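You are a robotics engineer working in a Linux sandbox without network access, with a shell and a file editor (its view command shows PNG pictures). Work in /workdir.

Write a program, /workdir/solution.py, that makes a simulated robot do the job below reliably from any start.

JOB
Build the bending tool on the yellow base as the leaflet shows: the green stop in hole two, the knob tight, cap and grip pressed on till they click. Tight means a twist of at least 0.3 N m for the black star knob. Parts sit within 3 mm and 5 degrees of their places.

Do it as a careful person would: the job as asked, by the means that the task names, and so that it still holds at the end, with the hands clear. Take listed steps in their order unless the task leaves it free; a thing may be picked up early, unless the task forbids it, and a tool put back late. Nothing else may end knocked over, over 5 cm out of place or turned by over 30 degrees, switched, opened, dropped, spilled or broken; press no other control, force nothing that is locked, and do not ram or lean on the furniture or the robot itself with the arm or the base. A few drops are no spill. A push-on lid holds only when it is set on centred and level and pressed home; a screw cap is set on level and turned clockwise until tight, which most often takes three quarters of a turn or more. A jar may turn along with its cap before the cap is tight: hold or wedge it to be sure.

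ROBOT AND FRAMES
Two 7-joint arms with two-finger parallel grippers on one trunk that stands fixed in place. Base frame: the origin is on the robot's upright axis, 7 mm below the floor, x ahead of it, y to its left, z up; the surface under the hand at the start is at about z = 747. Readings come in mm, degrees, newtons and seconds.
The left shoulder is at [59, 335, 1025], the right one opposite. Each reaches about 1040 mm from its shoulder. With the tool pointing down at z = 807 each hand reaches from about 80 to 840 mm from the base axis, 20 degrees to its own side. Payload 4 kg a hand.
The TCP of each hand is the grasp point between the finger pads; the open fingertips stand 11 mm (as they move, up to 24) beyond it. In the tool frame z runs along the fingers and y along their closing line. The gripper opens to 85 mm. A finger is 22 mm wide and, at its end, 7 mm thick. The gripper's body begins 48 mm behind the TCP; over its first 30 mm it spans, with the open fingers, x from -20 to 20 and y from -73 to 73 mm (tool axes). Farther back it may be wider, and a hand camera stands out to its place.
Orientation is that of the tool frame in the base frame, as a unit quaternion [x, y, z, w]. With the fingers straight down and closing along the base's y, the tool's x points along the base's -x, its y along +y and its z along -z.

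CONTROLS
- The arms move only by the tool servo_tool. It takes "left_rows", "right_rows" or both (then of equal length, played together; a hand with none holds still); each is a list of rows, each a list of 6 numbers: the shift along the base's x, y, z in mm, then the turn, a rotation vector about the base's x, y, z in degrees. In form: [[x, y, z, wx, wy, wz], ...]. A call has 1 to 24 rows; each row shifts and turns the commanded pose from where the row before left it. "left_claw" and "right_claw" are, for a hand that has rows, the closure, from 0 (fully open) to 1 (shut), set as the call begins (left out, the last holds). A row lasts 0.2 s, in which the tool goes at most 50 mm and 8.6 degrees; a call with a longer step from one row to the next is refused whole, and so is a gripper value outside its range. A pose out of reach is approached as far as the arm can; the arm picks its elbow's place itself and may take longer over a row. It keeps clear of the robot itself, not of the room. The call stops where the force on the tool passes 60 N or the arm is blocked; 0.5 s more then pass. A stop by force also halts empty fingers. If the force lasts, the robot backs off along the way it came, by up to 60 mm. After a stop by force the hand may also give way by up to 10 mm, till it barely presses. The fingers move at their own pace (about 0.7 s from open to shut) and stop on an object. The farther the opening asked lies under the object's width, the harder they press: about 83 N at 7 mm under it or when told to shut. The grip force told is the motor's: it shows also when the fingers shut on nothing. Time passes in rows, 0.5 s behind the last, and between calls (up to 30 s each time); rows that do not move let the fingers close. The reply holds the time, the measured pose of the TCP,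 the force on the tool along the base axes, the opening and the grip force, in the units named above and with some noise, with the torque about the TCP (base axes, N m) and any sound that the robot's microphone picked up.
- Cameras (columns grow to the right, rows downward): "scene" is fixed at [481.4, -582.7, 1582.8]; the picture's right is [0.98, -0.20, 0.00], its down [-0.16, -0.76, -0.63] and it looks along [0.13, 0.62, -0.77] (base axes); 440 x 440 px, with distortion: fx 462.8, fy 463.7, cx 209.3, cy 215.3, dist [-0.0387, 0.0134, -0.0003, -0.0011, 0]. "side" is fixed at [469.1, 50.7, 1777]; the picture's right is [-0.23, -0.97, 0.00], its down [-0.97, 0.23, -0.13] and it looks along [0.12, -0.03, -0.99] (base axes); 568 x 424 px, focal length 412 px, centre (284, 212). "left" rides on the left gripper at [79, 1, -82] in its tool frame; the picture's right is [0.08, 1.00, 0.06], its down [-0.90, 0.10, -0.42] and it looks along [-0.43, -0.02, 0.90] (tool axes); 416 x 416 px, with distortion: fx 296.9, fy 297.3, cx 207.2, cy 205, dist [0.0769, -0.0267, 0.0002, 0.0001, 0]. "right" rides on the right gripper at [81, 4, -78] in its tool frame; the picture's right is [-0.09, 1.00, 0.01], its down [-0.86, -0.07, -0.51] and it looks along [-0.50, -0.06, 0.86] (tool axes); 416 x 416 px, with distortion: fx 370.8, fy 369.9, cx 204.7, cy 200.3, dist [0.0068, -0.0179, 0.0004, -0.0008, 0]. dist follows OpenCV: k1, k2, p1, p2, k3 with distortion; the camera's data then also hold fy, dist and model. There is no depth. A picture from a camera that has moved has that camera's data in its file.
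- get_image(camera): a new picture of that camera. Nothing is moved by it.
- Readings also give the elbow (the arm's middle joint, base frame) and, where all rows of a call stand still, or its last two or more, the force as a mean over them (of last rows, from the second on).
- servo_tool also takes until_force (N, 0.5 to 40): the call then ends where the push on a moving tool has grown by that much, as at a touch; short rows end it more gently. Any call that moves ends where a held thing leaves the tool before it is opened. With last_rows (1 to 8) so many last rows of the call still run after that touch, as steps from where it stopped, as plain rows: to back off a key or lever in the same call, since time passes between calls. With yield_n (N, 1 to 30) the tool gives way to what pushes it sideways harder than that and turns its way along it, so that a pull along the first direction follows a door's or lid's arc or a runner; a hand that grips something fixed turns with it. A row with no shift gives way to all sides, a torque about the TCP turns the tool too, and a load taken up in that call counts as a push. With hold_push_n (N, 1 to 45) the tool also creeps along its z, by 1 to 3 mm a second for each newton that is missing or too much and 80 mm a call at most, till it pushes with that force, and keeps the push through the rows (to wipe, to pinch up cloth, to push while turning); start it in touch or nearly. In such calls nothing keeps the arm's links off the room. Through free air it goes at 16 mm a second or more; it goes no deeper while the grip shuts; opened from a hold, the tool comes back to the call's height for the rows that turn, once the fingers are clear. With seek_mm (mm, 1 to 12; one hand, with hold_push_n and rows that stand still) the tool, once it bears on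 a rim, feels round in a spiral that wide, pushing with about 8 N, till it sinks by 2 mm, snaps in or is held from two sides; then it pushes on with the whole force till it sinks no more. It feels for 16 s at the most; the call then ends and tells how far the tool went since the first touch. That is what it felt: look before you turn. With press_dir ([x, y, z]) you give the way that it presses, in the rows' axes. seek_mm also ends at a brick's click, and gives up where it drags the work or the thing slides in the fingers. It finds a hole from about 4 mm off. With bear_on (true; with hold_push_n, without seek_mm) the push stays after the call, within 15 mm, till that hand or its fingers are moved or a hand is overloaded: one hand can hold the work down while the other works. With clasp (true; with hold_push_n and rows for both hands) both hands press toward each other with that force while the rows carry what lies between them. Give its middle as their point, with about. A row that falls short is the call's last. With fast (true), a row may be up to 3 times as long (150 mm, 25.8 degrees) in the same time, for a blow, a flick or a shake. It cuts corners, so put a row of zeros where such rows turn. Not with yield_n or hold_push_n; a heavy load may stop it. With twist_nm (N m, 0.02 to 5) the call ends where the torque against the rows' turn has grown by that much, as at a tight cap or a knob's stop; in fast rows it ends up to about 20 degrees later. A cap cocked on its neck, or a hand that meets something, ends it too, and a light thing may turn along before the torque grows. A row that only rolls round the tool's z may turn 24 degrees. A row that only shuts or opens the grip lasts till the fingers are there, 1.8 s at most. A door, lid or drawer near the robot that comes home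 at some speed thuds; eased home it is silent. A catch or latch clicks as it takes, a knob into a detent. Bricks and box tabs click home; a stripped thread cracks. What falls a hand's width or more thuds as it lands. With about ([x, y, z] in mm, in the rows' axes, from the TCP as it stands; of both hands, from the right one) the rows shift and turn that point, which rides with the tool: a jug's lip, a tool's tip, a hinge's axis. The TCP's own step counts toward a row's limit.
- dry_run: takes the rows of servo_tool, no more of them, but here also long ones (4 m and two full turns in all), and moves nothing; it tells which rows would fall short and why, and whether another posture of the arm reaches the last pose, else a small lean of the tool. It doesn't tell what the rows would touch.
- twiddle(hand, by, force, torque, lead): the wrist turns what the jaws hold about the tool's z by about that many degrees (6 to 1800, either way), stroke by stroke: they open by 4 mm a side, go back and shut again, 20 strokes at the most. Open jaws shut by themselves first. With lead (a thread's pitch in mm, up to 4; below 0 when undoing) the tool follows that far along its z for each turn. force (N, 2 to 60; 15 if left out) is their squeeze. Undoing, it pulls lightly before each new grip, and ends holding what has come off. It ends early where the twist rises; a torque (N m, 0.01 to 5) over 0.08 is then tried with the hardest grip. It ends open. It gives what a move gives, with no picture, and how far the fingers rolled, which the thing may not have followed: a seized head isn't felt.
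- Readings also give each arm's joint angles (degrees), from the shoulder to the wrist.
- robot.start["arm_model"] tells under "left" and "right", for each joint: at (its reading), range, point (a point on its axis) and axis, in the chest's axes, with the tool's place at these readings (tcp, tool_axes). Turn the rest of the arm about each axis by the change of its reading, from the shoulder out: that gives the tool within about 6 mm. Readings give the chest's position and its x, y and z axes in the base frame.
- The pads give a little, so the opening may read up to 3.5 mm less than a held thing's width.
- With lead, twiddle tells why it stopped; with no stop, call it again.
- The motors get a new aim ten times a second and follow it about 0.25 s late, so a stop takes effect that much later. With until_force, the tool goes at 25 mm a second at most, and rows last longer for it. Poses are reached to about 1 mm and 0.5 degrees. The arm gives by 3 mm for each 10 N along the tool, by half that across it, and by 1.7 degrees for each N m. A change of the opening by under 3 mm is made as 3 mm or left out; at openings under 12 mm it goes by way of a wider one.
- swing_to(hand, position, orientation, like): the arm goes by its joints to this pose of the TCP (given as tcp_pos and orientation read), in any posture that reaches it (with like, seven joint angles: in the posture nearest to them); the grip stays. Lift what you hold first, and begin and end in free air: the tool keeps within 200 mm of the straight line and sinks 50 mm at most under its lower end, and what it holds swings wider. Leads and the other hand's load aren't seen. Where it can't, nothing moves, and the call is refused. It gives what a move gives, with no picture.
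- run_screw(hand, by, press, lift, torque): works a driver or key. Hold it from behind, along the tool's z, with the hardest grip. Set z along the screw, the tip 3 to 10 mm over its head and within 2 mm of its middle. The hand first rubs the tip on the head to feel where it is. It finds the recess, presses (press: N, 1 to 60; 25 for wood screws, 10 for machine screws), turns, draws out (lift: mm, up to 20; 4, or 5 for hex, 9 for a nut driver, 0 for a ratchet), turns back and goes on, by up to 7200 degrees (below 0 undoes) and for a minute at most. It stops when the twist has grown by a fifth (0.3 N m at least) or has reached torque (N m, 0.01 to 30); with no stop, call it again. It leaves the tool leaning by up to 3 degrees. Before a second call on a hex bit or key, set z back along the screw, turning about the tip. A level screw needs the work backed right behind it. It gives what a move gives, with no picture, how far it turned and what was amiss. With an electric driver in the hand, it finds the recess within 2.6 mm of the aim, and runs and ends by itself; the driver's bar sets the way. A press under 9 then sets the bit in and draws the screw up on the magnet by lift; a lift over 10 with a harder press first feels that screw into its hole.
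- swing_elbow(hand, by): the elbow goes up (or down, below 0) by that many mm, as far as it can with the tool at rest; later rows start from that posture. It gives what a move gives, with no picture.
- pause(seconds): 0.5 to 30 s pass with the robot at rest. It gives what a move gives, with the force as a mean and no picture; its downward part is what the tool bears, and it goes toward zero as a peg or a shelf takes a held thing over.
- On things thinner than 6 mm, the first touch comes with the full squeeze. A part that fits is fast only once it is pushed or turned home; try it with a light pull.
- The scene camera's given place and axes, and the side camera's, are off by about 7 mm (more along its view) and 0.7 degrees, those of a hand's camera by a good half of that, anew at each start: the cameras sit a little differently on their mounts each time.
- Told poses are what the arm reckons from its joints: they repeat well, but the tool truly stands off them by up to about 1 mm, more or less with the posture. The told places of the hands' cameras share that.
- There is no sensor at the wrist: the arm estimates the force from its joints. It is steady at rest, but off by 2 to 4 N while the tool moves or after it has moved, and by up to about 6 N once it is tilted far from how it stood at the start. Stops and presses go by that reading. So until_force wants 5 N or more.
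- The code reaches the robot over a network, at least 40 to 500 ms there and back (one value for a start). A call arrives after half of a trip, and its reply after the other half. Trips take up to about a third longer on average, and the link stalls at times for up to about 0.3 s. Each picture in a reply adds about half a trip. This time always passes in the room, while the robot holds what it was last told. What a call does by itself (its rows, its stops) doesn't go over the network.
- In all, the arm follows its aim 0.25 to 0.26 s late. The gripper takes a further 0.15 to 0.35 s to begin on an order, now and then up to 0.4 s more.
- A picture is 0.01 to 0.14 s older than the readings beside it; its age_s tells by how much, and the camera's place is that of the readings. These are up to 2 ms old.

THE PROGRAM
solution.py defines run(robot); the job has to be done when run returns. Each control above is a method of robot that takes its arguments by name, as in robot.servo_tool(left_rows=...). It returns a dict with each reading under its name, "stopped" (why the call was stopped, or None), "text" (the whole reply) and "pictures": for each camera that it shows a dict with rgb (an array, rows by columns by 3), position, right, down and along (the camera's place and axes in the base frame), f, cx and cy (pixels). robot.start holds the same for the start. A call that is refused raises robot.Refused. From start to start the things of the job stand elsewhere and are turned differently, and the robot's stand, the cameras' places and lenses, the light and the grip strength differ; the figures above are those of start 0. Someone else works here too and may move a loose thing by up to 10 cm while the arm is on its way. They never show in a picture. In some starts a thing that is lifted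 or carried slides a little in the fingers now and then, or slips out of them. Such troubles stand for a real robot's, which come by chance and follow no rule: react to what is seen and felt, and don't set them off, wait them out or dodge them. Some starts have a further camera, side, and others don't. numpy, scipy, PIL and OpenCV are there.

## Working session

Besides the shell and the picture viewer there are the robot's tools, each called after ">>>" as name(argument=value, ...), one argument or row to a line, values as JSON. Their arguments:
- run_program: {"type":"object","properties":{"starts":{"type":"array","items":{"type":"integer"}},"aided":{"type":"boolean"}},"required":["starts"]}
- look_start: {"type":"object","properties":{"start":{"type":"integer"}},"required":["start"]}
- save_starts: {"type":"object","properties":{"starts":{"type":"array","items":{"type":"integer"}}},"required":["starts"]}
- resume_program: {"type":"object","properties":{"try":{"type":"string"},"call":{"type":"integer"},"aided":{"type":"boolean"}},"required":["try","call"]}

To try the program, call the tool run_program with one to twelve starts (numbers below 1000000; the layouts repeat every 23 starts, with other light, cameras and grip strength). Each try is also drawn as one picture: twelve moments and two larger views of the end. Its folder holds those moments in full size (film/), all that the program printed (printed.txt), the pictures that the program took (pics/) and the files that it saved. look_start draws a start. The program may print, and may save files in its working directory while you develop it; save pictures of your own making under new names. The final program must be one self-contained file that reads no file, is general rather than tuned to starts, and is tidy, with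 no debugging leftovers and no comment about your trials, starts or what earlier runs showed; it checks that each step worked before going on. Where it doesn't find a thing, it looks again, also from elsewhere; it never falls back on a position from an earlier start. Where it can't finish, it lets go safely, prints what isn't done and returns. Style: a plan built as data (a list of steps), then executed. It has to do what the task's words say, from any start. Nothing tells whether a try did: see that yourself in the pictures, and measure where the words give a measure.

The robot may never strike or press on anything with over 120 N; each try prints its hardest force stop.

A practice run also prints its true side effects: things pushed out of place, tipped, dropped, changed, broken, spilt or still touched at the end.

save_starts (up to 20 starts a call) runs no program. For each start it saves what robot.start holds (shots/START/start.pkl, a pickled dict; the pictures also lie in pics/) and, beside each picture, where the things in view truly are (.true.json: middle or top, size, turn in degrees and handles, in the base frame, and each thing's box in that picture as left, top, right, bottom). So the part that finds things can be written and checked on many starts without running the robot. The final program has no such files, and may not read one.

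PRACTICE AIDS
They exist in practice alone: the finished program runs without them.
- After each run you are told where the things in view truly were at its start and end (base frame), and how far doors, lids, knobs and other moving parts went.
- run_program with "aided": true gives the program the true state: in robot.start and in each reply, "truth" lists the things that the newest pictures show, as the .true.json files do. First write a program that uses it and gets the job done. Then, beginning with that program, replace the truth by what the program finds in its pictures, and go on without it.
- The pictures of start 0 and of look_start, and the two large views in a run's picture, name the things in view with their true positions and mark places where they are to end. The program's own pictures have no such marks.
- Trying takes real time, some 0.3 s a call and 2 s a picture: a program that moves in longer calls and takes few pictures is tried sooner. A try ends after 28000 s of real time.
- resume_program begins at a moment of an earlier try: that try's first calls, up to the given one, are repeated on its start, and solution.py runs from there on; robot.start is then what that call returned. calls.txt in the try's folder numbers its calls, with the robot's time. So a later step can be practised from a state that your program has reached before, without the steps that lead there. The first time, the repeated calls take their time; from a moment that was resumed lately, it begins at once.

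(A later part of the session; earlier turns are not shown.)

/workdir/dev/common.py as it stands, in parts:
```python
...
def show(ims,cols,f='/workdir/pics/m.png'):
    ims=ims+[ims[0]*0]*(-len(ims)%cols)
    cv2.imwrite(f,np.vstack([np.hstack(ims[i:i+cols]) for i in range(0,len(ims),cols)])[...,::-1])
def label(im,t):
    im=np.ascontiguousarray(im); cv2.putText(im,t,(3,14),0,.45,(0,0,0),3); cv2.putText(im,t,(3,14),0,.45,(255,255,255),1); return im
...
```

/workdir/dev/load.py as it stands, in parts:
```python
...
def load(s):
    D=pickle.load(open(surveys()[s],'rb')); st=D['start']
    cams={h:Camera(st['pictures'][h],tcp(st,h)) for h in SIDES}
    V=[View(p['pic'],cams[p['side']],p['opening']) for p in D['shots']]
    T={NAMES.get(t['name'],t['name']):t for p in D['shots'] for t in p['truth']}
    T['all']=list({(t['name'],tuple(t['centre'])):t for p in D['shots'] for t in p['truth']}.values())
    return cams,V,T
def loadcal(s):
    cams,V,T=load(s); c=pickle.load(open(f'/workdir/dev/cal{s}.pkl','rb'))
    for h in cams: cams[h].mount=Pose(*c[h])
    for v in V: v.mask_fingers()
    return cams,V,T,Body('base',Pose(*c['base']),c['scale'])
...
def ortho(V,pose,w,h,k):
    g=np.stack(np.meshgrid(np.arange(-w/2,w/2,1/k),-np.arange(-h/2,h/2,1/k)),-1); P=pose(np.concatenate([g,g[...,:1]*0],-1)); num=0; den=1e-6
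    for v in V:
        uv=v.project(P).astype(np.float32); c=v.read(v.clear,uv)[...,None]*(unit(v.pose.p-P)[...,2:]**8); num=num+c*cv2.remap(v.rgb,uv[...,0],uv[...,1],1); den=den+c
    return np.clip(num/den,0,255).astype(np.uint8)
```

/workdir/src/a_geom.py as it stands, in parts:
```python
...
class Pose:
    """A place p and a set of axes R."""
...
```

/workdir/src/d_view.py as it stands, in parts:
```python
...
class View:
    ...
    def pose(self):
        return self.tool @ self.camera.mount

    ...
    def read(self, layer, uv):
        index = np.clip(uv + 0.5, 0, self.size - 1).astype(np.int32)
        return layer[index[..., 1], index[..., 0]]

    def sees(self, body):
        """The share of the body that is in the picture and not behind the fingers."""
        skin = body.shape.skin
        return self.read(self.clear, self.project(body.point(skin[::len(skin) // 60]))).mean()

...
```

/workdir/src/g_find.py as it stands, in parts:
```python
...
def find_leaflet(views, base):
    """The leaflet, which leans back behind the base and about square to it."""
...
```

```bash
cd /workdir && cat src/d_view.py src/e_fit.py
```

```text
# ---------------------------------------------------------------- pictures

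CELL = 2.5
AREA = np.stack(np.meshgrid(np.arange(240, 1080, CELL), np.arange(-660, 720, CELL), indexing='ij'), -1)


def fingertip(opening):
    """How far the fingertips stand beyond the TCP at this opening."""
    return np.sqrt(57.15 ** 2 - (opening / 2 - 5.5) ** 2) - 33.2


def pads(opening):
    """The finger pads as a body in the tool frame."""
    corners = [(fingertip(opening) - 4, -7, -90), (fingertip(opening) - 4, 7, 0)]
    outline = np.vstack([4 * heading(a + np.arange(0, 91, 15.))[:, :2] + (u, v) for u, v, a in corners]
                        + [[fingertip(opening) - 37.5, v] for v in (11, -11)])
    shape = Shape(Prism(outline, opening / 2, opening / 2 + 6.5, bevel=0),
                  Prism(outline, -opening / 2 - 6.5, -opening / 2, bevel=0))
    return Body('pads', Pose(R=np.c_[UP, X, Y]), 1.0, shape)


class Body:
    """A shape with a pose and a size."""

    def __init__(self, name, pose, scale, shape=None):
        self.name, self.pose, self.scale = name, pose, scale
        self.shape = shape or SHAPES[name]

    def at(self, pose):
        return Body(self.name, pose, self.scale, self.shape)

    def point(self, local):
        return self.pose(np.asarray(local, float) * self.scale)

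    @property
    def middle(self):
        return self.point(self.shape.middle)

    @property
    def skin(self):
        return self.point(self.shape.skin)

    def local(self, points):
        return self.pose.inv()(points) / self.scale

    def edges(self, eye):
        points, ways = self.shape.edges(self.local(eye))
        return self.point(points), ways @ self.pose.R.T

    def hides(self, points, eye):
        return self.shape.hides(self.local(points), self.local(eye))


class Camera:
    """A hand's camera: where it is told to sit on the tool, and where it was found to sit."""

    def __init__(self, picture, tool):
        self.told = self.mount = tool.inv() @ camera_pose(picture)
        self.casts = []


def camera_pose(picture):
    axes = np.c_[picture['right'], picture['down'], picture['along']]
    return Pose(picture['position'], Rotation.from_matrix(axes).as_matrix())


class View:
    """A picture from a hand's camera, freed of its distortion."""

    def __init__(self, picture, camera, opening):
        self.camera, self.opening = camera, opening
        self.tool = camera_pose(picture) @ camera.told.inv()
        self.focal = np.array([picture['f'], picture.get('fy', picture['f'])])
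        self.middle = np.array([picture['cx'], picture['cy']])
        self.size = np.array(picture['rgb'].shape[1::-1])
        self.lens = np.vstack([np.c_[np.diag(self.focal), self.middle], UP])
        distortion = np.array(picture.get('dist', np.zeros(5)), float)
        u, v = cv2.initUndistortRectifyMap(self.lens, distortion, None, self.lens, tuple(self.size), cv2.CV_32FC1)
        straight = cv2.remap(np.float32(picture['rgb']), u, v, cv2.INTER_CUBIC, borderMode=cv2.BORDER_REPLICATE)
        self.rgb = cv2.GaussianBlur(np.clip(straight, 0, 255), (0, 0), 0.8)
        self.framed = (np.minimum(u, v) > 2) & (u < self.size[0] - 3) & (v < self.size[1] - 3)
        self.framed[[0, -1]] = self.framed[:, [0, -1]] = False
        self.mask_fingers()
        self.grain = self.edge_directions()
        self.tint = np.log(self.rgb + 8) @ np.float32([[1 / 3, 1, 0], [1 / 3, -1, 1], [1 / 3, 0, -1]])
        self.usual = np.median(self.tint[self.clear][::7], 0)
        camera.casts.append(self.usual[1:])

    def colour(self, name):
        """Per pixel, from 0 to 1, how much it looks like this colour, judged against the bench's."""
        light, red, yellow = np.moveaxis(self.tint - np.float32([self.usual[0], *np.median(self.camera.casts, 0)]), 2, 0)
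        return self.clear * {
            'black': lambda: ramp(light, -0.2, -0.55) * ramp(np.hypot(red + 0.1, yellow + 0.1), 0.4, 0.25),
            'steel': lambda: ramp(red + yellow, -0.03, -0.13) * ramp(red + yellow, -0.7, -0.5) * ramp(light, -0.8, -0.5),
            'wood': lambda: ramp(red + yellow, 0.05, 0.18) * ramp(red, 0.35, 0.25),
            'yellow': lambda: ramp(yellow, 0.1, 0.4) * ramp(np.abs(red - 0.15), 0.4, 0.25),
            'red': lambda: ramp(red, 0.25, 0.45) * ramp(yellow - red, 0.1, -0.1),
            'green': lambda: ramp(red, -0.15, -0.35) * ramp(yellow, -0.15, 0),
            'blue': lambda: ramp(yellow, -0.25, -0.4) * ramp(red, -0.1, -0.2),
        }[name]()

    def edge_directions(self):
        """Per pixel a complex number: its angle is twice the edge's, its size near 1 on a clear edge."""
        du, dv = (cv2.Sobel(self.rgb, cv2.CV_32F, *order) / 8 for order in ((1, 0), (0, 1)))
        faint = 0.015 * (norm(self.rgb) + 30)
        grain = np.sum((dv - 1j * du) ** 2, 2) / (np.sum(du ** 2 + dv ** 2, 2) + faint ** 2)
        return grain.astype(np.complex64)

    @property
    def pose(self):
        return self.tool @ self.camera.mount

    def pixels(self, in_camera):
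        return in_camera[..., :2] / np.maximum(in_camera[..., 2:], 1) * self.focal + self.middle

    def project(self, points):
        return self.pixels(self.pose.inv()(points))

    def read(self, layer, uv):
        index = np.clip(uv + 0.5, 0, self.size - 1).astype(np.int32)
        return layer[index[..., 1], index[..., 0]]

    def sees(self, body):
        """The share of the body that is in the picture and not behind the fingers."""
        skin = body.shape.skin
        return self.read(self.clear, self.project(body.point(skin[::len(skin) // 60]))).mean()

    def from_above(self, layer, z):
        """The layer as it would look laid over the work area at height z."""
        to_camera = self.pose.inv()
        plane = np.c_[CELL * to_camera.R[:, 1], CELL * to_camera.R[:, 0], to_camera([*AREA[0, 0], z])]
        return cv2.warpPerspective(np.float32(layer), self.lens @ plane, AREA.shape[1::-1],
                                   flags=cv2.INTER_LINEAR | cv2.WARP_INVERSE_MAP)

    def mask_fingers(self, margin=1.2):
        clear = self.framed.astype(np.uint8)
        half, tip = self.opening / 2, fingertip(self.opening)
        boxes = (((-11, 11), (half, half + 6.5), (tip - 38, tip)),
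                 ((-8, 8), (half + 6, half + 14), (tip - 45, tip - 4)),
                 ((-20, 20), (min(half + 4, 20), max(half + 25, 62)), (-70, tip - 40)),
                 ((-36, 36), (0, 45), (-80, -56)))
        for side, box in itertools.product((1, -1), boxes):
            corners = np.array(list(itertools.product(*(np.array(box) + [-margin, margin])))) * [1, side, 1]
            cv2.fillConvexPoly(clear, cv2.convexHull(np.int32(np.rint(self.project(self.tool(corners))))), 0)
        self.clear = clear.astype(bool)

    def find_edges(self, points, ways, reach, mask):
        """For each edge point: how many pixels off the picture's edge lies, how sure that is, and how
        the pixel moves across the edge as the point moves."""
        pose = self.pose
        q = pose.inv()(points)
        uv = self.pixels(q)
        along = unit(self.project(points + 0.1 * ways) - uv)
        across = along[:, ::-1] * [1, -1]
        steps = np.arange(-reach - 1, reach + 1.01, 0.5)
        profile = 0
        for side in (-1, 0, 1):
            at = np.float32((uv + side * along)[:, None] + across[:, None] * steps[:, None])
            profile += cv2.remap(self.rgb, at[..., 0], at[..., 1], cv2.INTER_LINEAR, borderMode=cv2.BORDER_REPLICATE) / 3
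        slope = norm(profile[:, 2:] - profile[:, :-2]) / (norm(profile.mean(1))[:, None] + 30)
        before, peak, after, steps = slope[:, :-2], slope[:, 1:-1], slope[:, 2:], steps[2:-2]
        merit = peak * np.exp(-(steps / reach) ** 2) * (peak >= before) * (peak >= after) * self.read(mask, at[:, 2:-2])
        best = np.arange(len(uv)), merit.argmax(1)
        before, peak, after = before[best], peak[best], after[best]
        offset = steps[best[1]] + np.clip(0.25 * (before - after) / np.minimum(before - 2 * peak + after, -1e-6), -1, 1)
        weight = peak ** 2 / (peak ** 2 + 0.035 ** 2) * (merit[best] > 0) * self.read(mask, uv)
        gain = across * self.focal / np.maximum(q[:, 2:], 1)
        gain = np.c_[gain, -np.sum(gain * q[:, :2], 1) / np.maximum(q[:, 2], 1)]
        return offset, weight, gain @ pose.R.T


# ---------------------------------------------------------------- fitting shapes to pictures

def visible_edges(body, view, others=()):
    eye = view.pose.p
    points, ways = body.edges(eye)
    seen = view.read(view.framed, view.project(points))
    for other in others:
        seen[seen] = ~other.hides(points[seen], eye)
    return points[seen], ways[seen]


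def robust_step(rows, offsets, weights, spread, drift, reach):
    """The step that best explains the offsets; drift is the way already gone, spread its likely size."""
    rows, offsets, weights = np.vstack(rows), np.concatenate(offsets), np.concatenate(weights)
    prior = 1 / np.maximum(spread, 1e-5) ** 2
    step = np.zeros(rows.shape[1])
    for width in np.array([1, 0.5, 0.3, 0.25]) * reach:
        weighted = rows.T * (weights / (1 + ((offsets - rows @ step) / width) ** 2))
        step = np.linalg.solve(weighted @ rows + np.diag(prior), weighted @ offsets - prior * drift)
    return step


def fit(body, views, shift, tilt=(0, 0, 0), others=(), reaches=(5, 4, 3, 2.5), frame=None):
    """Moves the body until its edges lie on those in the views. shift and tilt are how far it is likely
    to be off along and about the axes of the frame. Gives the body and the share of its edges found."""
    frame = frame or body.pose
    drift, share = np.zeros(6), 0.0
    for reach in reaches:
        rows, offsets, weights, count = [], [], [], 0
        pivot = frame(drift[:3])
        for view in views:
            points, ways = visible_edges(body, view, others)
            if len(points):
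                offset, weight, gain = view.find_edges(points, ways, reach, view.clear)
                rows.append(np.c_[gain @ frame.R, np.radians(np.cross(points - pivot, gain)) @ frame.R])
                offsets.append(offset)
                weights.append(weight)
                count += view.read(view.clear, view.project(points)).sum()
        if count < 10:
            return body, 0.0
        step = robust_step(rows, offsets, weights, np.r_[shift, tilt], drift, reach)
        drift += step
        body = body.at(body.pose.turned(frame.R @ step[3:], pivot).shifted(frame.R @ step[:3]))
        left = np.concatenate(offsets) - np.vstack(rows) @ step
        share = np.sum(np.concatenate(weights) * np.exp(-(left / 1.2) ** 2)) / count
    return body, share


def calibrate(base, views, reaches):
    """Fits the base's pose and size, and with them the cameras' mounts, to the base and the fingers."""
    cameras = list(dict.fromkeys(view.camera for view in views))
    spread = np.r_[50, 50, 50, 30, 0.1, np.tile([5, 5, 5, 0.6, 0.6, 0.6], len(cameras)), np.full(3 * len(views), 0.25)]
    first_view = 5 + 6 * len(cameras)
    drift = np.zeros(len(spread))
    for reach in reaches:
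        rows, offsets, weights = [], [], []
        for k, view in enumerate(views):
            fingers = pads(view.opening)
            mount, own = 5 + 6 * cameras.index(view.camera), first_view + 3 * k
            for body, mask in ((base, view.clear), (fingers.at(view.tool @ fingers.pose), view.framed)):
                points, ways = visible_edges(body, view)
                if len(points) < 10:
                    continue
                offset, weight, gain = view.find_edges(points, ways, reach, mask)
                row = np.zeros((len(points), len(spread)))
                row[:, mount:mount + 3] = -gain @ view.tool.R
                row[:, mount + 3:mount + 6] = -np.radians(np.cross(points - view.tool.p, gain)) @ view.tool.R
                if body is base:
                    arm = points - base.pose.p
                    row[:, :3] = row[:, own:own + 3] = gain
                    row[:, 3], row[:, 4] = np.radians(np.cross(arm, gain)[:, 2]), np.sum(arm * gain, 1)
                rows.append(row)
                offsets.append(offset)
                weights.append(weight if body is base else weight * 0.2)
        step = robust_step(rows, offsets, weights, spread, drift, reach)
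        drift[:first_view] += step[:first_view]
        base = base.at(base.pose.turned(step[3] * UP, base.pose.p).shifted(step[:3]))
        base.scale *= 1 + step[4]
        for camera, change in zip(cameras, step[5:first_view].reshape(-1, 6)):
            camera.mount = Pose(change[:3], turn(change[3:])) @ camera.mount
        for view in views:
            view.mask_fingers()
    return base
```

```bash
cd /workdir && cat src/f_arm.py src/g_find.py
```

```text
# ---------------------------------------------------------------- arms

SIDES = {'left': 1, 'right': -1}
UPPER_ARM, FOREARM, WRIST = 421, 314.4, 309.5


class Setback(Exception):
    """A step did not go as planned."""


def tool_axes(facing, lean=0):
    """Fingers down, the camera on the side toward facing, the fingers leaning toward that side."""
    return turn(heading(facing - 90) * lean) @ turn(facing * UP) @ np.diag([1., -1, -1])


def posture(side, tool):
    """Roughly, the arm's stretch and the twist, bend and roll of its wrist at this pose of the tool."""
    span = tool.p - WRIST * tool.axis - [59, 335 * SIDES[side], 1025]
    stretch, ahead = norm(span), unit(span)
    outward = unit([-span[1], span[0], 0]) * SIDES[side]
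    aside = unit(unit(UP - ahead * ahead[2]) + 0.27 * outward)
    along = min((UPPER_ARM ** 2 - FOREARM ** 2 + stretch ** 2) / (2 * stretch), UPPER_ARM - 1)
    elbow = along * ahead + np.sqrt(UPPER_ARM ** 2 - along ** 2) * aside
    forearm = unit(span - elbow)
    fold = unit(forearm * (elbow @ forearm) - elbow) @ unit(tool.axis - forearm * (tool.axis @ forearm))
    twist, bend = np.degrees(np.arccos(np.clip([fold, forearm @ tool.axis], -1, 1)))
    return stretch, twist, bend, bearing(forearm @ tool.R)


def strain(side, tool):
    """0 for a pose that is easy for the arm, 1 at the edge of what it can do, infinite beyond."""
    stretch, twist, bend, roll = posture(side, tool)
    worst = max(0, (stretch - 660) / 62, (360 - stretch) / 70, (twist - 50) / 55,
                (40 - bend) / 22, (bend - 90) / 20, (abs(roll) - 70) / 75)
    return worst ** 2 if worst <= 1 else np.inf


def way(side, start, goal, pace=45, roll=None):
    """Poses along the straight way, a row apart; the wrist rolls the way round that its range allows."""
    leans = [swing(-UP, pose.axis) for pose in (start, goal)]
    first, last = (bearing(turn(-lean) @ pose.R[:, 0]) for lean, pose in zip(leans, (start, goal)))
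    tipping = norm(leans[1] - leans[0])

    def spun(spin):
        count = int(max(norm(goal.p - start.p) / pace, (np.hypot(tipping, spin) + tipping / 2) / 8.4)) + 1
        return [Pose(start.p + t * (goal.p - start.p),
                     turn(leans[0] + t * (leans[1] - leans[0])) @ tool_axes(first + t * spin))
                for t in np.linspace(0, 1, count + 1)]

    poses = spun(wrap(last - first))
    rolls = ([] if roll is None else [roll]) + [posture(side, pose)[3] for pose in poses]
    laps = round((rolls[-1] - rolls[0] - wrap(np.diff(rolls)).sum()) / 360)
    return spun(wrap(last - first) + 360 * laps) if laps else poses


def rows_along(poses):
    return [[*(b.p - a.p), *turn_vector(b.R @ a.R.T)] for a, b in zip(poses, poses[1:])]


class Hand:
    """An arm with its gripper and camera."""

    def __init__(self, robot, side):
        self.robot, self.side, self.reply = robot, side, robot.start
        self.aim = self.tool
        self.camera = Camera(robot.start['pictures'].get(side) or self.picture(), self.tool)

    def reading(self, name):
        return np.array(self.reply[f'{self.side}_{name}'], float)

    @property
    def tool(self):
        return Pose(self.reading('tcp_pos'), Rotation.from_quat(self.reading('orientation')).as_matrix())

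    @property
    def opening(self):
        return float(self.reading('gripper_width'))

    @property
    def roll(self):
        return -SIDES[self.side] * self.reading('joint angles')[6]

    def picture(self):
        return self.robot.get_image(camera=self.side)['pictures'][self.side]

    def look(self):
        self.rest()
        return View(self.picture(), self.camera, self.opening)

    def rest(self, seconds=0.5):
        self.reply = self.robot.pause(seconds=seconds)

    def send(self, rows, **options):
        """Plays the rows; tells whether they ran to their end."""
        for first in range(0, len(rows), 24):
            options[f'{self.side}_rows'] = np.array(rows[first:first + 24], float).tolist()
            self.reply = self.robot.servo_tool(**options)
            if self.reply['stopped'] or 'out of reach' in self.reply['text']:
                self.aim = self.tool
                return False
        return True

    def move(self, goal, pace=45, **options):
        """Goes straight to the goal; tells whether nothing stopped it."""
        if not self.send(rows_along(way(self.side, self.aim, goal, pace, self.roll)), **options):
            return False
        tool = self.tool
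        self.aim = Pose((goal.p + tool.p) / 2, turn(turn_vector(tool.R @ goal.R.T) / 2) @ goal.R)
        return True

    def open_to(self, opening):
        self.send(np.zeros((1, 6)), **{f'{self.side}_claw': float(np.clip(1 - opening / 85, 0, 1))})


# ---------------------------------------------------------------- finding things

# How a thing may lie: the tilt of its axis, its height over the bench, and the turns worth trying.
ONCE, ROUND, FINE = (0,), range(0, 360, 12), range(0, 360, 4)
USUAL_WAYS = {
    'holder': [(0, 0, FINE[:45])], 'rest': [(0, 0, FINE[:45])], 'stand': [(0, 0, FINE[:45])],
    'ring': [(0, 8, ONCE), (0, 2, ONCE)], 'washer': [(0, 8, ONCE), (0, 2, ONCE)], 'lever': [(3, 2, FINE)],
    'die': [(0, 0, ONCE)], 'knob': [(0, 0, ROUND[:5])], 'pin': [(0, 1, ONCE)], 'roller': [(0, 0, ONCE)],
    'cap': [(0, 0, ONCE)], 'grip': [(90, 0, ROUND[:15])], 'stop': [(0, 0, ONCE)],
}
TUMBLED_WAYS = {
    'die': [(90, 0, ROUND[:15])], 'knob': [(180, 0, ROUND[:5]), (56, 0, ROUND), (90, 0, ROUND)],
    'pin': [(103.5, 0, ROUND)], 'roller': [(90, 0, ROUND[:15])], 'cap': [(90, 0, ROUND[:15])],
    'grip': [(0, 0, ONCE)], 'stop': [(90, 0, ROUND), (180, 0, ONCE)],
}


def least_score(name):
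    return 0.17 if name == 'pin' else 0.33


def laid(name, scale, tilt, yaw, spot):
    """The thing with its middle over the spot and its lowest point at the spot's height."""
    body = Body(name, Pose(R=turn(yaw * UP) @ turn(tilt * Y)), 1.0 if name == 'stand' else scale)
    return body.at(body.pose.shifted(spot - np.r_[body.middle[:2], body.skin[:, 2].min()]))


def overlay(views, layers, z):
    """The mean of the views' layers over the work area at height z."""
    total = sum(view.from_above(layer, z) for view, layer in zip(views, layers))
    return total / (sum(view.from_above(view.clear, z) for view in views) + 0.2)


def edginess(views, z):
    return overlay(views, [cv2.blur(np.abs(view.grain) * view.clear, (21, 21)) * view.clear for view in views], z)


def footprint(body):
    cells = np.rint((body.skin - body.middle)[:, :2] / CELL).astype(int)
    half = np.abs(cells).max(0) + 2
    mask = np.zeros(2 * half + 1, np.float32)
    mask[tuple((cells + half).T)] = 1
    mask = cv2.morphologyEx(mask, cv2.MORPH_CLOSE, np.ones((3, 3)))
    return mask / mask.sum()


def cells_under(bodies):
    mask = np.zeros(AREA.shape[:2], np.uint8)
    for body in bodies:
        cells = np.rint((body.skin[:, :2] - AREA[0, 0]) / CELL)[:, ::-1]
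        cv2.fillConvexPoly(mask, cv2.convexHull(cells.astype(np.int32)), 1)
    return mask > 0


def edge_scores(body, views, shifts=np.zeros((1, 3))):
    """How well the body's edges show in the views, for each of these small shifts of it."""
    total, weight = np.zeros(len(shifts)), 0.3
    for view in views:
        if view.sees(body):
            points, ways = body.edges(view.pose.p)
            points, ways = (a[::len(a) // 70 + 1] for a in (points, ways))
            along = unit(view.project(points + 0.1 * ways) - view.project(points)) @ [1, -1j]
            uv = view.project(points + shifts[:, None])
            clear = view.read(view.clear, uv)
            total += np.mean((view.read(view.grain, uv) * along ** 2).real * clear, 1)
            weight += clear.mean(1)
    return total / weight


def scan(body, views, merit):
    """Tries the body on all cells of some merit; gives (score, merit, body) for the best of each patch."""
    cells = np.argwhere(merit > 0)
    patches = (cells // 20) @ [1000, 1]
    for patch in np.unique(patches):
        index = tuple(cells[patches == patch].T)
        shifts = np.c_[AREA[index] - body.middle[:2], np.zeros(len(index[0]))]
        centre = shifts.mean(0)
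        scores = edge_scores(body.at(body.pose.shifted(centre)), views, shifts - centre) * merit[index]
        yield scores.max(), merit[index][scores.argmax()], body.at(body.pose.shifted(shifts[scores.argmax()]))


def grooves(grip, views):
    """How plainly the grooves, 7 mm apart, show on the half taken for the grip's open end."""
    heights, total = np.arange(9.5, 30.5, 0.5), 0
    for view in views:
        facing = bearing(grip.local(view.pose.p)) + np.arange(-45, 46, 5)
        uv = view.project(grip.point(13 * heading(facing) + heights[:, None, None] * UP))
        if view.read(view.clear, uv).all():
            light = view.read(view.tint, uv)[..., 0].mean(1)
            light -= np.polyval(np.polyfit(heights, light, 2), heights)
            total += abs(light @ np.exp(2j * np.pi * heights / 7))
    return total


def fit_loose(body, views):
    """Fits a thing that lies loose, seen from several sides."""
    views = [view for view in views if view.sees(body)]
    tilt = 6 if body.name == 'lever' else 0

    def refit(guess):
        return fit(guess, views, (5, 5, 3), (tilt, tilt, 8), reaches=(7, 5, 3, 2.5), frame=Pose(guess.middle))

    body, share = refit(body)
    if body.name == 'grip' and body.pose.axis[2] < 0.5:
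        reverse = body.at(body.pose.turned(180 * UP, body.middle))
        return refit(max(body, reverse, key=lambda grip: grooves(grip, views)))
    return refit(body) if body.name == 'lever' else (body, share)


def candidates(name, ways, views, base, free, count=6):
    """The likeliest poses of the thing, each as (score, body)."""
    layers = [view.colour(COLOURS[name]) for view in views]
    bench, found, best = base.pose.p[2], [], []
    for tilt, height, yaws in ways:
        bodies = [laid(name, base.scale, tilt, yaw, (bench + height) * UP) for yaw in yaws]
        z = np.median(bodies[0].skin[:, 2])
        colour, edgy = overlay(views, layers, z) * free, edginess(views, z)
        masks = [footprint(body) for body in bodies]
        covers = [cv2.filter2D(np.float32(colour), -1, mask) for mask in masks]
        least = 0.2
        if len(yaws) > 5 and COLOURS[name] != 'steel':
            least = np.maximum(0.4, 0.9 * ndimage.maximum_filter(np.max(covers, 0), max(masks[0].shape) // 2))
        for body, mask, cover in zip(bodies, masks, covers):
            if (cover > least).any():
                likely = (cover > least) & (cv2.filter2D(edgy, -1, mask) > 0.08)
                found += scan(body, views, np.sqrt(cover * likely))
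    for _, merit, body in sorted(found, key=lambda item: -item[0]):
        if len(best) < count and all(norm(body.pose.p - other.pose.p) > 15 for _, other in best):
            best.append((merit, body))
    fitted = [(merit, *fit_loose(body, views)) for merit, body in best]
    return [(merit * np.sqrt(share * max(0, edge_scores(body, views)[0])), body) for merit, body, share in fitted]


def overlap(a, b):
    """Whether two bodies take up much of the same room."""
    def inside(body, other):
        points = other.local(body.skin[::5])
        return np.any([s.covers(points[:, :2]) & (points[:, 2] > s.z0 + 1) & (points[:, 2] < s.z1 - 1)
                       for s in other.shape.solids], 0).mean()
    return max(inside(a, b), inside(b, a)) > 0.15 or \
        ('wood' not in (COLOURS.get(a.name), COLOURS.get(b.name)) and norm((a.middle - b.middle)[:2]) < 14)


def find_things(ways, views, base, known):
    """Finds the things named in ways beside the known bodies; where two claim a place, the likelier gets it."""
    free = ~cells_under([body for body in known if COLOURS.get(body.name) != 'wood'])
    free &= (norm(AREA - base.pose.p[:2]) < 560) & (sum(view.from_above(view.clear, base.pose.p[2]) for view in views) > 1.5)
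    claims = [claim for name in ways for claim in candidates(name, ways[name], views, base, free)]
    found = {}
    for score, body in sorted(claims, key=lambda claim: -claim[0]):
        if body.name not in found and score > least_score(body.name) \
                and not any(overlap(body, other) for other in [*known, *found.values()]):
            found[body.name] = body
            body.score = score  # DEV
    return found


def spot_base(views, z):
    """Roughly where the yellow base is."""
    yellow = ndimage.gaussian_filter(overlay(views, [view.colour('yellow') ** 2 for view in views], z), 45 / CELL)
    return np.r_[AREA.reshape(-1, 2)[yellow.argmax()], z]


def measure_base(spot, views):
    """The base as seen from near by; None if that isn't the base."""
    prisms = SHAPES['base'].prisms
    views = [view for view in views if view.read(view.clear, view.project(spot))]
    disc = calibrate(Body('base', Pose(spot - PLATE * UP), 1.0, Shape(*prisms[:3])), views, (24, 24, 16, 12, 8, 6))
    marks = Body('base', disc.pose, disc.scale, Shape(*prisms[3:9]))
    pose = max((Pose(disc.pose.p, turn(yaw * UP)) for yaw in FINE), key=lambda p: edge_scores(marks.at(p), views[-8:])[0])
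    base = calibrate(Body('base', pose, disc.scale), views, (8, 6, 4, 3, 2.5, 2.5))
    return base if edge_scores(marks.at(base.pose), views)[0] > 0.5 else None


def find_leaflet(views, base):
    """The leaflet, which leans back behind the base and about square to it."""
    offset = (AREA - base.pose.p[:2]) @ base.pose.R[:2, :2]
    behind = 1.0 * (np.abs(offset - [30, 280]) < [130, 70]).all(2)
    guesses = [Body('leaflet', Pose(base.pose.p, turn(yaw * UP) @ base.pose.R @ turn(60 * X)), 1.0)
               for yaw in np.arange(-6, 6.1, 1.5)]
    _, _, leaflet = max((hit for guess in guesses for hit in scan(guess, views, behind)), key=lambda hit: hit[0])
    return fit(leaflet, views, (5, 5, 0), (0, 0, 2), reaches=(8, 6, 4, 3), frame=Pose(leaflet.pose.p))[0]
```

```bash
cd /workdir && cat dev/collect.py dev/common.py dev/load.py dev/t2.py; ls dev runs
```

```text
import pickle
def run(robot):
    hands={s:Hand(robot,s) for s in SIDES}; out=[]; views=[]
    def snap(h,tag):
        o=robot.get_image(camera=h.side); p=o['pictures'][h.side]
        out.append(dict(pic=p,side=h.side,tag=tag,truth=o.get('truth'),opening=h.opening,joints=h.reply[h.side+'_joint angles']))
        views.append(View(p,h.camera,h.opening))
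    def go(h,g):
        if not h.move(g): print('short',h.side,g.p,h.reply['stopped'],[l for l in h.reply['text'].split('\n') if 'reach' in l])
    def park(h): go(h,Pose([330,520*SIDES[h.side],1060],tool_axes(30*SIDES[h.side])))
    park(hands['right'])
    for s,h in hands.items():
        for i,y in enumerate((450,270,90)):
            for x in (420,610,800)[::1-2*(i%2)]:
                R=tool_axes(0,28); go(h,Pose([x,y*SIDES[s]+30,1137]-R@h.camera.mount.p,R)); snap(h,'survey')
        park(h)
    g=grid(np.array([640,50.]),300,5); P=np.c_[g,np.full(len(g),760)]; num=0; den=1e-6
    for v in views:
        l=np.log(v.rgb+8); l=l-np.median(l[v.clear],0); yel=(l[...,1]-l[...,2]>.7)&(l[...,0]-l[...,1]<.5)&(l[...,0]-l[...,1]>0)
        uv=v.project(P); c=v.read(v.clear,uv); num=num+c*v.read(yel,uv); den=den+c
    m=ndimage.gaussian_filter((num/den).reshape(121,121),9); b=P[m.argmax()]; print('base',b,m.max())
    for s,h in hands.items():
        taken=[]
        for dist in (330,270,270,250):
            best=None
            for f in range(0,360,15):
                for lean in (-15,0,15,30,45):
                    R=tool_axes(f,lean); ray=R@h.camera.mount.R@unit([0,-.1,1]); t=Pose(b-ray*dist-R@h.camera.mount.p,R)
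                    if t.p[2]<895 or t.p[0]>b[0]+110: continue
                    c=strain(s,t)+sum(np.exp(-(wrap(f-a)/50)**2)*2+np.exp(-(angle_between(ray,r)/25)**2)*2 for a,r in taken)
                    if np.isfinite(c) and(best is None or c<best[0]): best=(c,t,f,ray)
            if best is None: print('no view',s,dist); continue
            taken.append(best[2:]); go(h,best[1]); snap(h,'base')
        park(h)
    pickle.dump(dict(shots=out,start={k:v for k,v in robot.start.items()}),open('survey.pkl','wb'))
import glob,pickle,sys,time
for f in sorted(glob.glob('/workdir/src/*.py')): exec(compile(open(f).read(),f,'exec'))
np.set_printoptions(precision=2,suppress=True,linewidth=200)
NAMES={'bar stop':'stop','thrust ring':'ring','bending lever':'lever','forming die':'die','thick washer':'washer','roller pin':'pin','steel roller':'roller','black star knob':'knob','pin cap':'cap','lever grip':'grip'}
def tcp(st,h): return Pose(st[h+'_tcp_pos'],Rotation.from_quat(st[h+'_orientation']).as_matrix())
def draw(bodies,v,size=330,pad=8,gamma=.7):
    if not isinstance(bodies,list): bodies=[bodies]
    uvs=[v.project(b.edges(v.pose.p)[0]) for b in bodies]
    if pad is None: c=v.size/2; k=size/v.size[0]
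    else: uv=np.clip(np.vstack(uvs),0,416); c=(uv.max(0)+uv.min(0))/2; k=size/(np.ptp(uv,axis=0).max()+2*pad)
    M=np.array([[k,0,size/2-k*c[0]],[0,k,size/2-k*c[1]]]); im=cv2.warpAffine((255*(v.rgb/255.)**gamma).astype(np.uint8),M,(size,size),flags=cv2.INTER_CUBIC)
    for uv,col in zip(uvs,itertools.cycle([(255,0,255),(0,255,255),(0,255,0)])):
        for q,ok in zip((uv-c)*k+size/2,v.read(v.clear,uv)): cv2.circle(im,tuple(int(x) for x in np.clip(np.rint(q),-9999,9999)),0 if pad is None else 1,col if ok else (90,90,255),-1)
    return im
def show(ims,cols,f='/workdir/pics/m.png'):
    ims=ims+[ims[0]*0]*(-len(ims)%cols)
    cv2.imwrite(f,np.vstack([np.hstack(ims[i:i+cols]) for i in range(0,len(ims),cols)])[...,::-1])
def label(im,t):
    im=np.ascontiguousarray(im); cv2.putText(im,t,(3,14),0,.45,(0,0,0),3); cv2.putText(im,t,(3,14),0,.45,(255,255,255),1); return im
def corr(c):
    d=c.mount@c.told.inv(); return np.r_[d.p,turn_vector(d.R)]
exec(open('/workdir/dev/common.py').read())
import os
def surveys(): return {int(f.split('start')[1].split('/')[0]):f for f in sorted(glob.glob('/workdir/runs/*/survey.pkl'))}
def load(s):
    D=pickle.load(open(surveys()[s],'rb')); st=D['start']
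    cams={h:Camera(st['pictures'][h],tcp(st,h)) for h in SIDES}
    V=[View(p['pic'],cams[p['side']],p['opening']) for p in D['shots']]
    T={NAMES.get(t['name'],t['name']):t for p in D['shots'] for t in p['truth']}
    T['all']=list({(t['name'],tuple(t['centre'])):t for p in D['shots'] for t in p['truth']}.values())
    return cams,V,T
def loadcal(s):
    cams,V,T=load(s); c=pickle.load(open(f'/workdir/dev/cal{s}.pkl','rb'))
    for h in cams: cams[h].mount=Pose(*c[h])
    for v in V: v.mask_fingers()
    return cams,V,T,Body('base',Pose(*c['base']),c['scale'])
def savecal(s,cams,b): pickle.dump(dict(base=(b.pose.p,b.pose.R),scale=b.scale,**{h:(c.mount.p,c.mount.R) for h,c in cams.items()}),open(f'/workdir/dev/cal{s}.pkl','wb'))
def ortho(V,pose,w,h,k):
    g=np.stack(np.meshgrid(np.arange(-w/2,w/2,1/k),-np.arange(-h/2,h/2,1/k)),-1); P=pose(np.concatenate([g,g[...,:1]*0],-1)); num=0; den=1e-6
    for v in V:
        uv=v.project(P).astype(np.float32); c=v.read(v.clear,uv)[...,None]*(unit(v.pose.p-P)[...,2:]**8); num=num+c*cv2.remap(v.rgb,uv[...,0],uv[...,1],1); den=den+c
    return np.clip(num/den,0,255).astype(np.uint8)
exec(open('/workdir/dev/load.py').read())
TN={'holder':'pin holder','rest':'lever rest','stand':'bar stand'}
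for s in [int(a) for a in sys.argv[1:]]:
    t=time.time(); cams,V,T=load(s); b=measure_base(spot_base(V[:18],760),V); savecal(s,cams,b); t1=time.time()-t
    L=find_leaflet(V[:18],b); t2=time.time()-t; F=find_things(USUAL_WAYS,V,b,[b,L]); out=[]
    for n in USUAL_WAYS:
        tt=T.get(TN.get(n,n))
        out.append(f"{n} MISSING" if n not in F else f"{n[:4]} {F[n].score:.2f} "+(f"{norm(F[n].middle[:2]-tt['centre'][:2]):.1f}" if tt else '?'))
    lf=T['bending tool leaflet']
    print(s,f'{t1:.0f},{t2:.0f},{time.time()-t:.0f}s leaf {norm((L.pose.p+99*heading(L.pose.yaw+90)-lf["centre"])[:2]):.0f}','|'.join(out),flush=True)
dev:
cal1.pkl
cal10.pkl
cal11.pkl
cal12.pkl
cal13.pkl
cal14.pkl
cal2.pkl
cal4.pkl
cal5.pkl
cal6.pkl
cal7.pkl
cal8.pkl
cal9.pkl
cams.pkl
cams2.pkl
collect.py
common.py
exp_lib.py
geo.py
geo1.py
geo2.py
geo3.py
geo4.py
load.py
t1.py
t2.py

runs:
003_start0
004_start0
005_start0
007_start0
008_start0
009_start0
010_start0
011_start0
012_start0
013_start0
014_start0
015_start0
016_start1
016_start2
017_start10
017_start11
017_start12
017_start13
017_start14
017_start3
017_start4
017_start5
017_start6
017_start7
017_start8
017_start9
```

```bash
cd /workdir && cat lib1.py dev/exp_lib.py; ls runs/015*; cat runs/015*/printed.txt | head -60
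```

```text
import numpy as np, cv2, pickle
from scipy.spatial.transform import Rotation as Rot
SH={'left':np.array([59.,335,1025]),'right':np.array([59.,-335,1025])}
FLIP=np.diag([1.,-1,-1])
def wrap(a): return (a+180)%360-180
def unit(v): return np.asarray(v,float)/np.linalg.norm(v)
def head(a): return np.array([np.cos(np.radians(a)),np.sin(np.radians(a)),0])
def rot(v): return Rot.from_rotvec(v,degrees=True).as_matrix()
def rvec(R): return Rot.from_matrix(R).as_rotvec(degrees=True)
def az(v): return np.degrees(np.arctan2(v[1],v[0]))
def tool(psi,tilt=0,toward=None):
    return rot(head((psi if toward is None else toward)-90)*tilt)@rot([0,0,psi])@FLIP
def split(R):
    z=R[:,2]; t=np.degrees(np.arccos(np.clip(-z[2],-1,1))); v=head(az(z)-90)*t
    return v,az((rot(-v)@R)[:,0])
def arm(h,p,R):
    w=p-309.5*R[:,2]; d=w-SH[h]; L=np.linalg.norm(d)
    if L>728 or L<280: return None
    a=(421**2-314.4**2+L*L)/(2*L); r=np.sqrt(421**2-a*a); u=d/L
    up=unit(np.array([0,0,1])-u*u[2]); out=np.cross(up,u)*(1 if h=='left' else -1)
    e=SH[h]+a*u+r*(up*np.cos(.45)+out*np.sin(.45)); f=unit(w-e)
    j6=np.degrees(np.arccos(f@R[:,2])); fl=R.T@f; j7=np.degrees(np.arctan2(fl[1],fl[0]))
    return L,j6,j7
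def reach(h,p,R):
    a=arm(h,p,R)
    return a is not None and 15<a[1]<112 and abs(a[2])<160
class Rb:
    def __init__(s,robot):
        s.r=robot; s.st=robot.start; s.n=0; s.cam={}; s.shots=[]
        for h in SH:
            pic=robot.start['pictures'].get(h) or robot.get_image(camera=h)['pictures'][h]; p,R=s.pose(h)
            s.cam[h]=(R.T@(pic['position']-p),R.T@np.c_[pic['right'],pic['down'],pic['along']])
    def pose(s,h): return np.array(s.st[h+'_tcp_pos']),Rot.from_quat(s.st[h+'_orientation']).as_matrix()
    def say(s,h,tag=''):
        o=s.st
        extra=[l for l in o['text'].split('\n') if not l.startswith(('left_','right_','chest','t:')) and 'joints allow' not in l and 'stops so far' not in l]
        print(tag,o['t'],o[h+'_tcp_pos'],np.round(split(s.pose(h)[1])[1]),'F',o[h+'_ft_force'],'T',o[h+'_torque'],'w',o[h+'_gripper_width'],o[h+'_grip_force'],[e.replace('the force on the tool changed by as much as was asked; the commanded pose now lies on the row\'s line, as far along as the tool got','force') for e in extra])
    def rows(s,h,rows,claw=None,**kw):
        rows=[[float(x) for x in r] for r in rows]
        if claw is not None: kw[h+'_claw']=float(claw)
        while rows:
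            s.st=s.r.servo_tool(**{h+'_rows':rows[:24]},**kw); rows=rows[24:]
            if 'out of reach' in s.st['text']: s.say(h,'!!'); break
            if s.st['stopped']: break
        return s.st
    def go(s,h,p,R=None,step=45,settle=0,**kw):
        p=np.array(p,float); p0,R0=s.pose(h)
        if R is None: R=R0
        v0,a0=split(R0); v1,a1=split(R)
        k=12*(1 if h=='right' else -1)
        b0=az(p0-309*R0[:,2]-SH[h])+k; b1=az(p-309*R[:,2]-SH[h])+k
        a0=b0+wrap(a0-b0); a1=b1+wrap(a1-b1)
        n=int(max(1,np.ceil(np.linalg.norm(p-p0)/step),np.ceil((np.linalg.norm(v1-v0)*.5+np.hypot(np.linalg.norm(v1-v0),a1-a0))/8.4)))
        Rs=[rot(v0+(v1-v0)*i/n)@rot([0,0,a0+(a1-a0)*i/n])@FLIP for i in range(n+1)]
        return s.rows(h,[np.r_[(p-p0)/n,rvec(Rs[i+1]@Rs[i].T)] for i in range(n)]+[np.zeros(6)]*settle,**kw)
    def pic(s,c,tag=''):
        o=s.r.get_image(camera=c); d=dict(o['pictures'][c]); d['cam']=c; d['tag']=tag; d['truth']=o.get('truth')
        d['st']={k:v for k,v in s.st.items() if k not in('pictures','truth')}
        s.shots.append(d); return d
    def save(s): pickle.dump(s.shots,open('shots.pkl','wb'))
    def view(s,h,target,dist,frm,elev,zmin,tag='',psi0=0):
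        c,C=s.cam[h]; a=unit(C@[0,-.12,1]); best=None
        want=-(head(frm)*np.cos(np.radians(elev))+[0,0,np.sin(np.radians(elev))])
        R0=Rot.align_vectors([want],[a])[0].as_matrix()
        for roll in range(0,360,10):
            R=rot(want*roll)@R0
            for d in np.arange(dist,dist+200,10):
                p=np.array(target)-want*d-R@c
                low=min((p+R@q)[2] for q in [[0,55,15],[0,-55,15],[115,0,-75],[0,70,-50],[0,-70,-50],[0,0,-310]])
                if low>zmin and reach(h,p,R):
                    cost=d+np.linalg.norm(split(R)[0])*.5
                    if best is None or cost<best[0]: best=(cost,p,R)
                    break
        if best is None: print('no view',tag); return
        _,p,R=best; p0,R0=s.pose(h)
        s.go(h,p0+[0,0,20]); s.go(h,p+[0,0,20],R); s.go(h,p,R,settle=2)
        return s.pic(h,tag)
B=np.array([691.7,3.9,747.3]); YAW=-76.15; Z=np.array([0,0,1.])
def tipz(w): return np.sqrt(57.15**2-(w/2-5.5)**2)-33.2
def exact(r,h,p,R,**kw):
    r.go(h,p,R,**kw)
    for _ in range(2):
        if np.linalg.norm(r.pose(h)[0]-p)>.25: r.go(h,p,R)
def claw(r,h,w): return r.rows(h,[np.zeros(6)],claw=np.clip(1-w/85,0,1))
def pick(r,h,c,w,R):
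    # c: where the fingertip middle goes
    p=np.array(c)-R[:,2]*tipz(w)
    r.go(h,p+Z*110,R,claw=1-(w+12)/85); exact(r,h,p+Z*25,R); r.go(h,p,R,step=10,until_force=12); r.say(h,'at'); exact(r,h,p,R)
    claw(r,h,0); r.say(h,'shut'); q=r.pose(h)[0]; r.go(h,p+Z*20,R,step=8); r.go(h,p+Z*125,R,settle=2); r.say(h,'lifted'); r.pic(h,'held')
    return q
def lower(r,h,d,n=1,f=10,tag='lower'):
    for i in range(n):
        k=int(np.ceil(d/n/3)); r.rows(h,[[0,0,-d/n/k,0,0,0]]*k,until_force=f); r.say(h,tag)
def home(r,h): r.go(h,[380,420 if h=='left' else -420,1000],tool(0))
calls.txt
film
film.png
pics
printed.txt
shots.pkl
solution.py
lower 608.2 [724.6, -173.3, 896.1] -135.0 F [-1.3, 0.4, -0.5] T [-0.24, -0.39, -0.02] w 26.0 16.0 []
lower 609.6 [725.7, -174.4, 887.2] -135.0 F [0.9, -2.0, 0.8] T [-0.42, -0.41, -0.04] w 26.0 16.4 []
shut 610.9 [725.1, -174.6, 885.8] -134.0 F [0.7, -3.2, 0.1] T [-0.41, -0.24, 0.02] w 26.0 75.8 []
lower 612.3 [725.2, -174.6, 875.8] -134.0 F [-0.8, -1.7, 0.8] T [-0.6, -0.31, -0.05] w 26.0 75.3 []
lower 613.8 [725.6, -174.7, 866.9] -135.0 F [-0.8, -2.2, 2.8] T [-0.5, -0.24, -0.1] w 26.0 76.2 []
lower 615.2 [725.6, -174.9, 857.5] -135.0 F [-1.2, -3.5, 3.9] T [-0.36, -0.26, -0.11] w 26.0 75.2 []
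press8 617.1 [725.6, -175.0, 857.4] -134.0 F [-1.3, -3.1, 7.4] T [-0.31, -0.2, -0.1] w 26.0 74.9 []
press12 618.9 [725.7, -175.0, 857.2] -134.0 F [-2.5, -3.8, 11.1] T [-0.26, -0.19, -0.09] w 26.0 75.2 []
press16 620.8 [725.9, -175.0, 857.1] -134.0 F [-3.6, -4.1, 15.3] T [-0.24, -0.12, -0.09] w 26.0 74.7 []
press20 622.6 [726.3, -174.9, 857.0] -135.0 F [-5.0, -4.7, 19.6] T [-0.21, -0.06, -0.08] w 26.0 75.2 []
press25 624.5 [726.6, -174.9, 856.9] -134.0 F [-6.6, -5.2, 24.7] T [-0.18, 0.04, -0.06] w 26.0 75.3 []
press30 626.3 [726.7, -174.9, 856.7] -135.0 F [-6.9, -5.7, 29.9] T [-0.11, 0.13, -0.07] w 26.0 75.0 []
press36 628.2 [727.0, -175.5, 855.6] -135.0 F [-7.2, -7.0, 34.9] T [0.15, 0.4, 0.01] w 26.0 75.7 ['heard: snap']
['stopped', 'text', 't', 'left_tcp_pos', 'left_orientation', 'left_ft_force', 'left_mean force', 'left_torque', 'left_gripper_width', 'left_grip_force', 'left_joint angles', 'left_elbow', 'right_tcp_pos', 'right_orientation', 'right_ft_force', 'right_mean force', 'right_torque', 'right_gripper_width', 'right_grip_force', 'right_joint angles', 'right_elbow', "right joints allow a turn about the tool's z of", 'chest position', 'chest axes', 'heard', 'truth', 'pictures'] snap
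still 629.5 [727.1, -175.5, 855.6] -135.0 F [-7.0, -6.9, 34.7] T [0.14, 0.38, 0.01] w 26.0 75.8 []
eased 631.3 [726.2, -174.9, 857.1] -135.0 F [1.1, -3.1, 1.7] T [-0.04, -0.21, -0.09] w 26.0 76.0 []
open 632.5 [725.0, -173.6, 856.9] -135.0 F [-0.3, -0.5, -0.3] T [-0.26, -0.17, -0.14] w 44.0 0.8 []
at 655.2 [656.1, 155.0, 810.5] 0.0 F [0.4, -0.3, -1.3] T [0.1, 0.13, -0.1] w 41.6 0.1 []
shut 659.2 [656.2, 155.3, 810.9] -0.0 F [0.7, 1.2, -1.0] T [-0.22, 0.2, 0.07] w 28.0 82.5 []
lifted 662.0 [655.8, 155.0, 936.3] 0.0 F [0.2, -0.5, -4.2] T [-0.04, 0.13, -0.12] w 28.0 82.9 []
hover 667.6 [669.1, 54.1, 836.7] -66.0 F [0.5, 0.0, -2.7] T [-0.09, 0.14, -0.03] w 28.0 82.6 []
lower 668.9 [669.1, 53.8, 830.6] -66.0 F [1.0, 0.6, -1.1] T [-0.16, 0.18, -0.05] w 28.0 82.5 []
lower 670.0 [669.5, 54.0, 824.6] -66.0 F [0.3, -0.7, -1.6] T [0.1, 0.18, 0.0] w 28.0 81.9 []
lower 671.0 [669.3, 54.1, 818.7] -66.0 F [0.7, -0.3, -2.1] T [-0.02, 0.18, -0.1] w 28.0 82.9 []
lower 672.1 [669.7, 54.0, 816.7] -66.0 F [-0.8, 1.4, 3.1] T [-0.04, 0.29, 0.08] w 28.0 82.3 []
press8 673.9 [669.7, 54.0, 816.7] -66.0 F [-1.4, 1.2, 5.0] T [0.05, 0.27, 0.06] w 28.0 82.9 []
press16 675.8 [669.6, 54.0, 816.7] -66.0 F [-5.1, 3.6, 14.4] T [0.14, 0.44, 0.06] w 28.0 82.7 []
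press25 677.6 [669.6, 54.0, 816.7] -66.0 F [-8.6, 5.2, 22.6] T [-0.05, 0.55, -0.02] w 28.0 82.4 []
open 679.7 [669.9, 54.1, 816.8] -66.0 F [-0.7, 0.2, 0.7] T [-0.13, -0.01, -0.02] w 44.4 0.1 []
pressed [('bar stop', [656.0, 155.0, 781.0], 162.0, 0, [747.0, 815.0]), ('bending lever', [712.0, -77.0, 804.0], -76.0, 1, [771.0, 838.0]), ('lever grip', [735.0, -167.0, 830.0], -129.0, 1, [794.0, 866.0])]
after [('bar stop', [656.0, 155.0, 781.0], 162.0, 0, [747.0, 815.0]), ('bending lever', [712.0, -77.0, 805.0], -76.0, 1, [772.0, 837.0]), ('lever grip', [734.0, -167.0, 830.0], -129.0, 1, [794.0, 866.0])]
held [('bar stop', [656.0, 155.0, 906.0], 162.0, 0, [872.0, 940.0]), ('bending lever', [712.0, -77.0, 805.0], -76.0, 1, [772.0, 837.0]), ('lever grip', [734.0, -167.0, 830.0], -129.0, 1, [794.0, 866.0])]
hover [('bar stop', [669.0, 54.0, 807.0], 96.0, 0, [773.0, 841.0]), ('bending lever', [712.0, -77.0, 805.0], -76.0, 1, [772.0, 837.0]), ('lever grip', [734.0, -167.0, 830.0], -129.0, 1, [794.0, 866.0])]
after [('bar stop', [670.0, 54.0, 787.0], 96.0, 0, [753.0, 821.0]), ('bending lever', [712.0, -77.0, 805.0], -76.0, 1, [772.0, 837.0]), ('lever grip', [734.0, -167.0, 830.0], -129.0, 1, [794.0, 866.0])]
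```

View /workdir/start0/pics/000_scene.png

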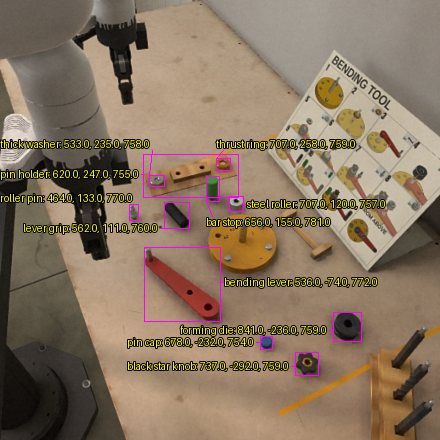

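```bash
cd /workdir && export OMP_NUM_THREADS=1 && cat > dev/t3.py <<'EOF'
exec(open('/workdir/dev/load.py').read())
ims=[]
for s in (1,4,7,9,12,14):
    cams,V,T,b=loadcal(s); L=find_leaflet(V[:18],b)
    P=L.pose@Pose([0,153,0])
    vs=sorted(V,key=lambda v:-v.sees(L))[:2]
    ims.append(label(ortho(vs,P,430,316,1.3),str(s)))
show(ims,3)
EOF
python dev/t3.py
```

```text
(no output)
```

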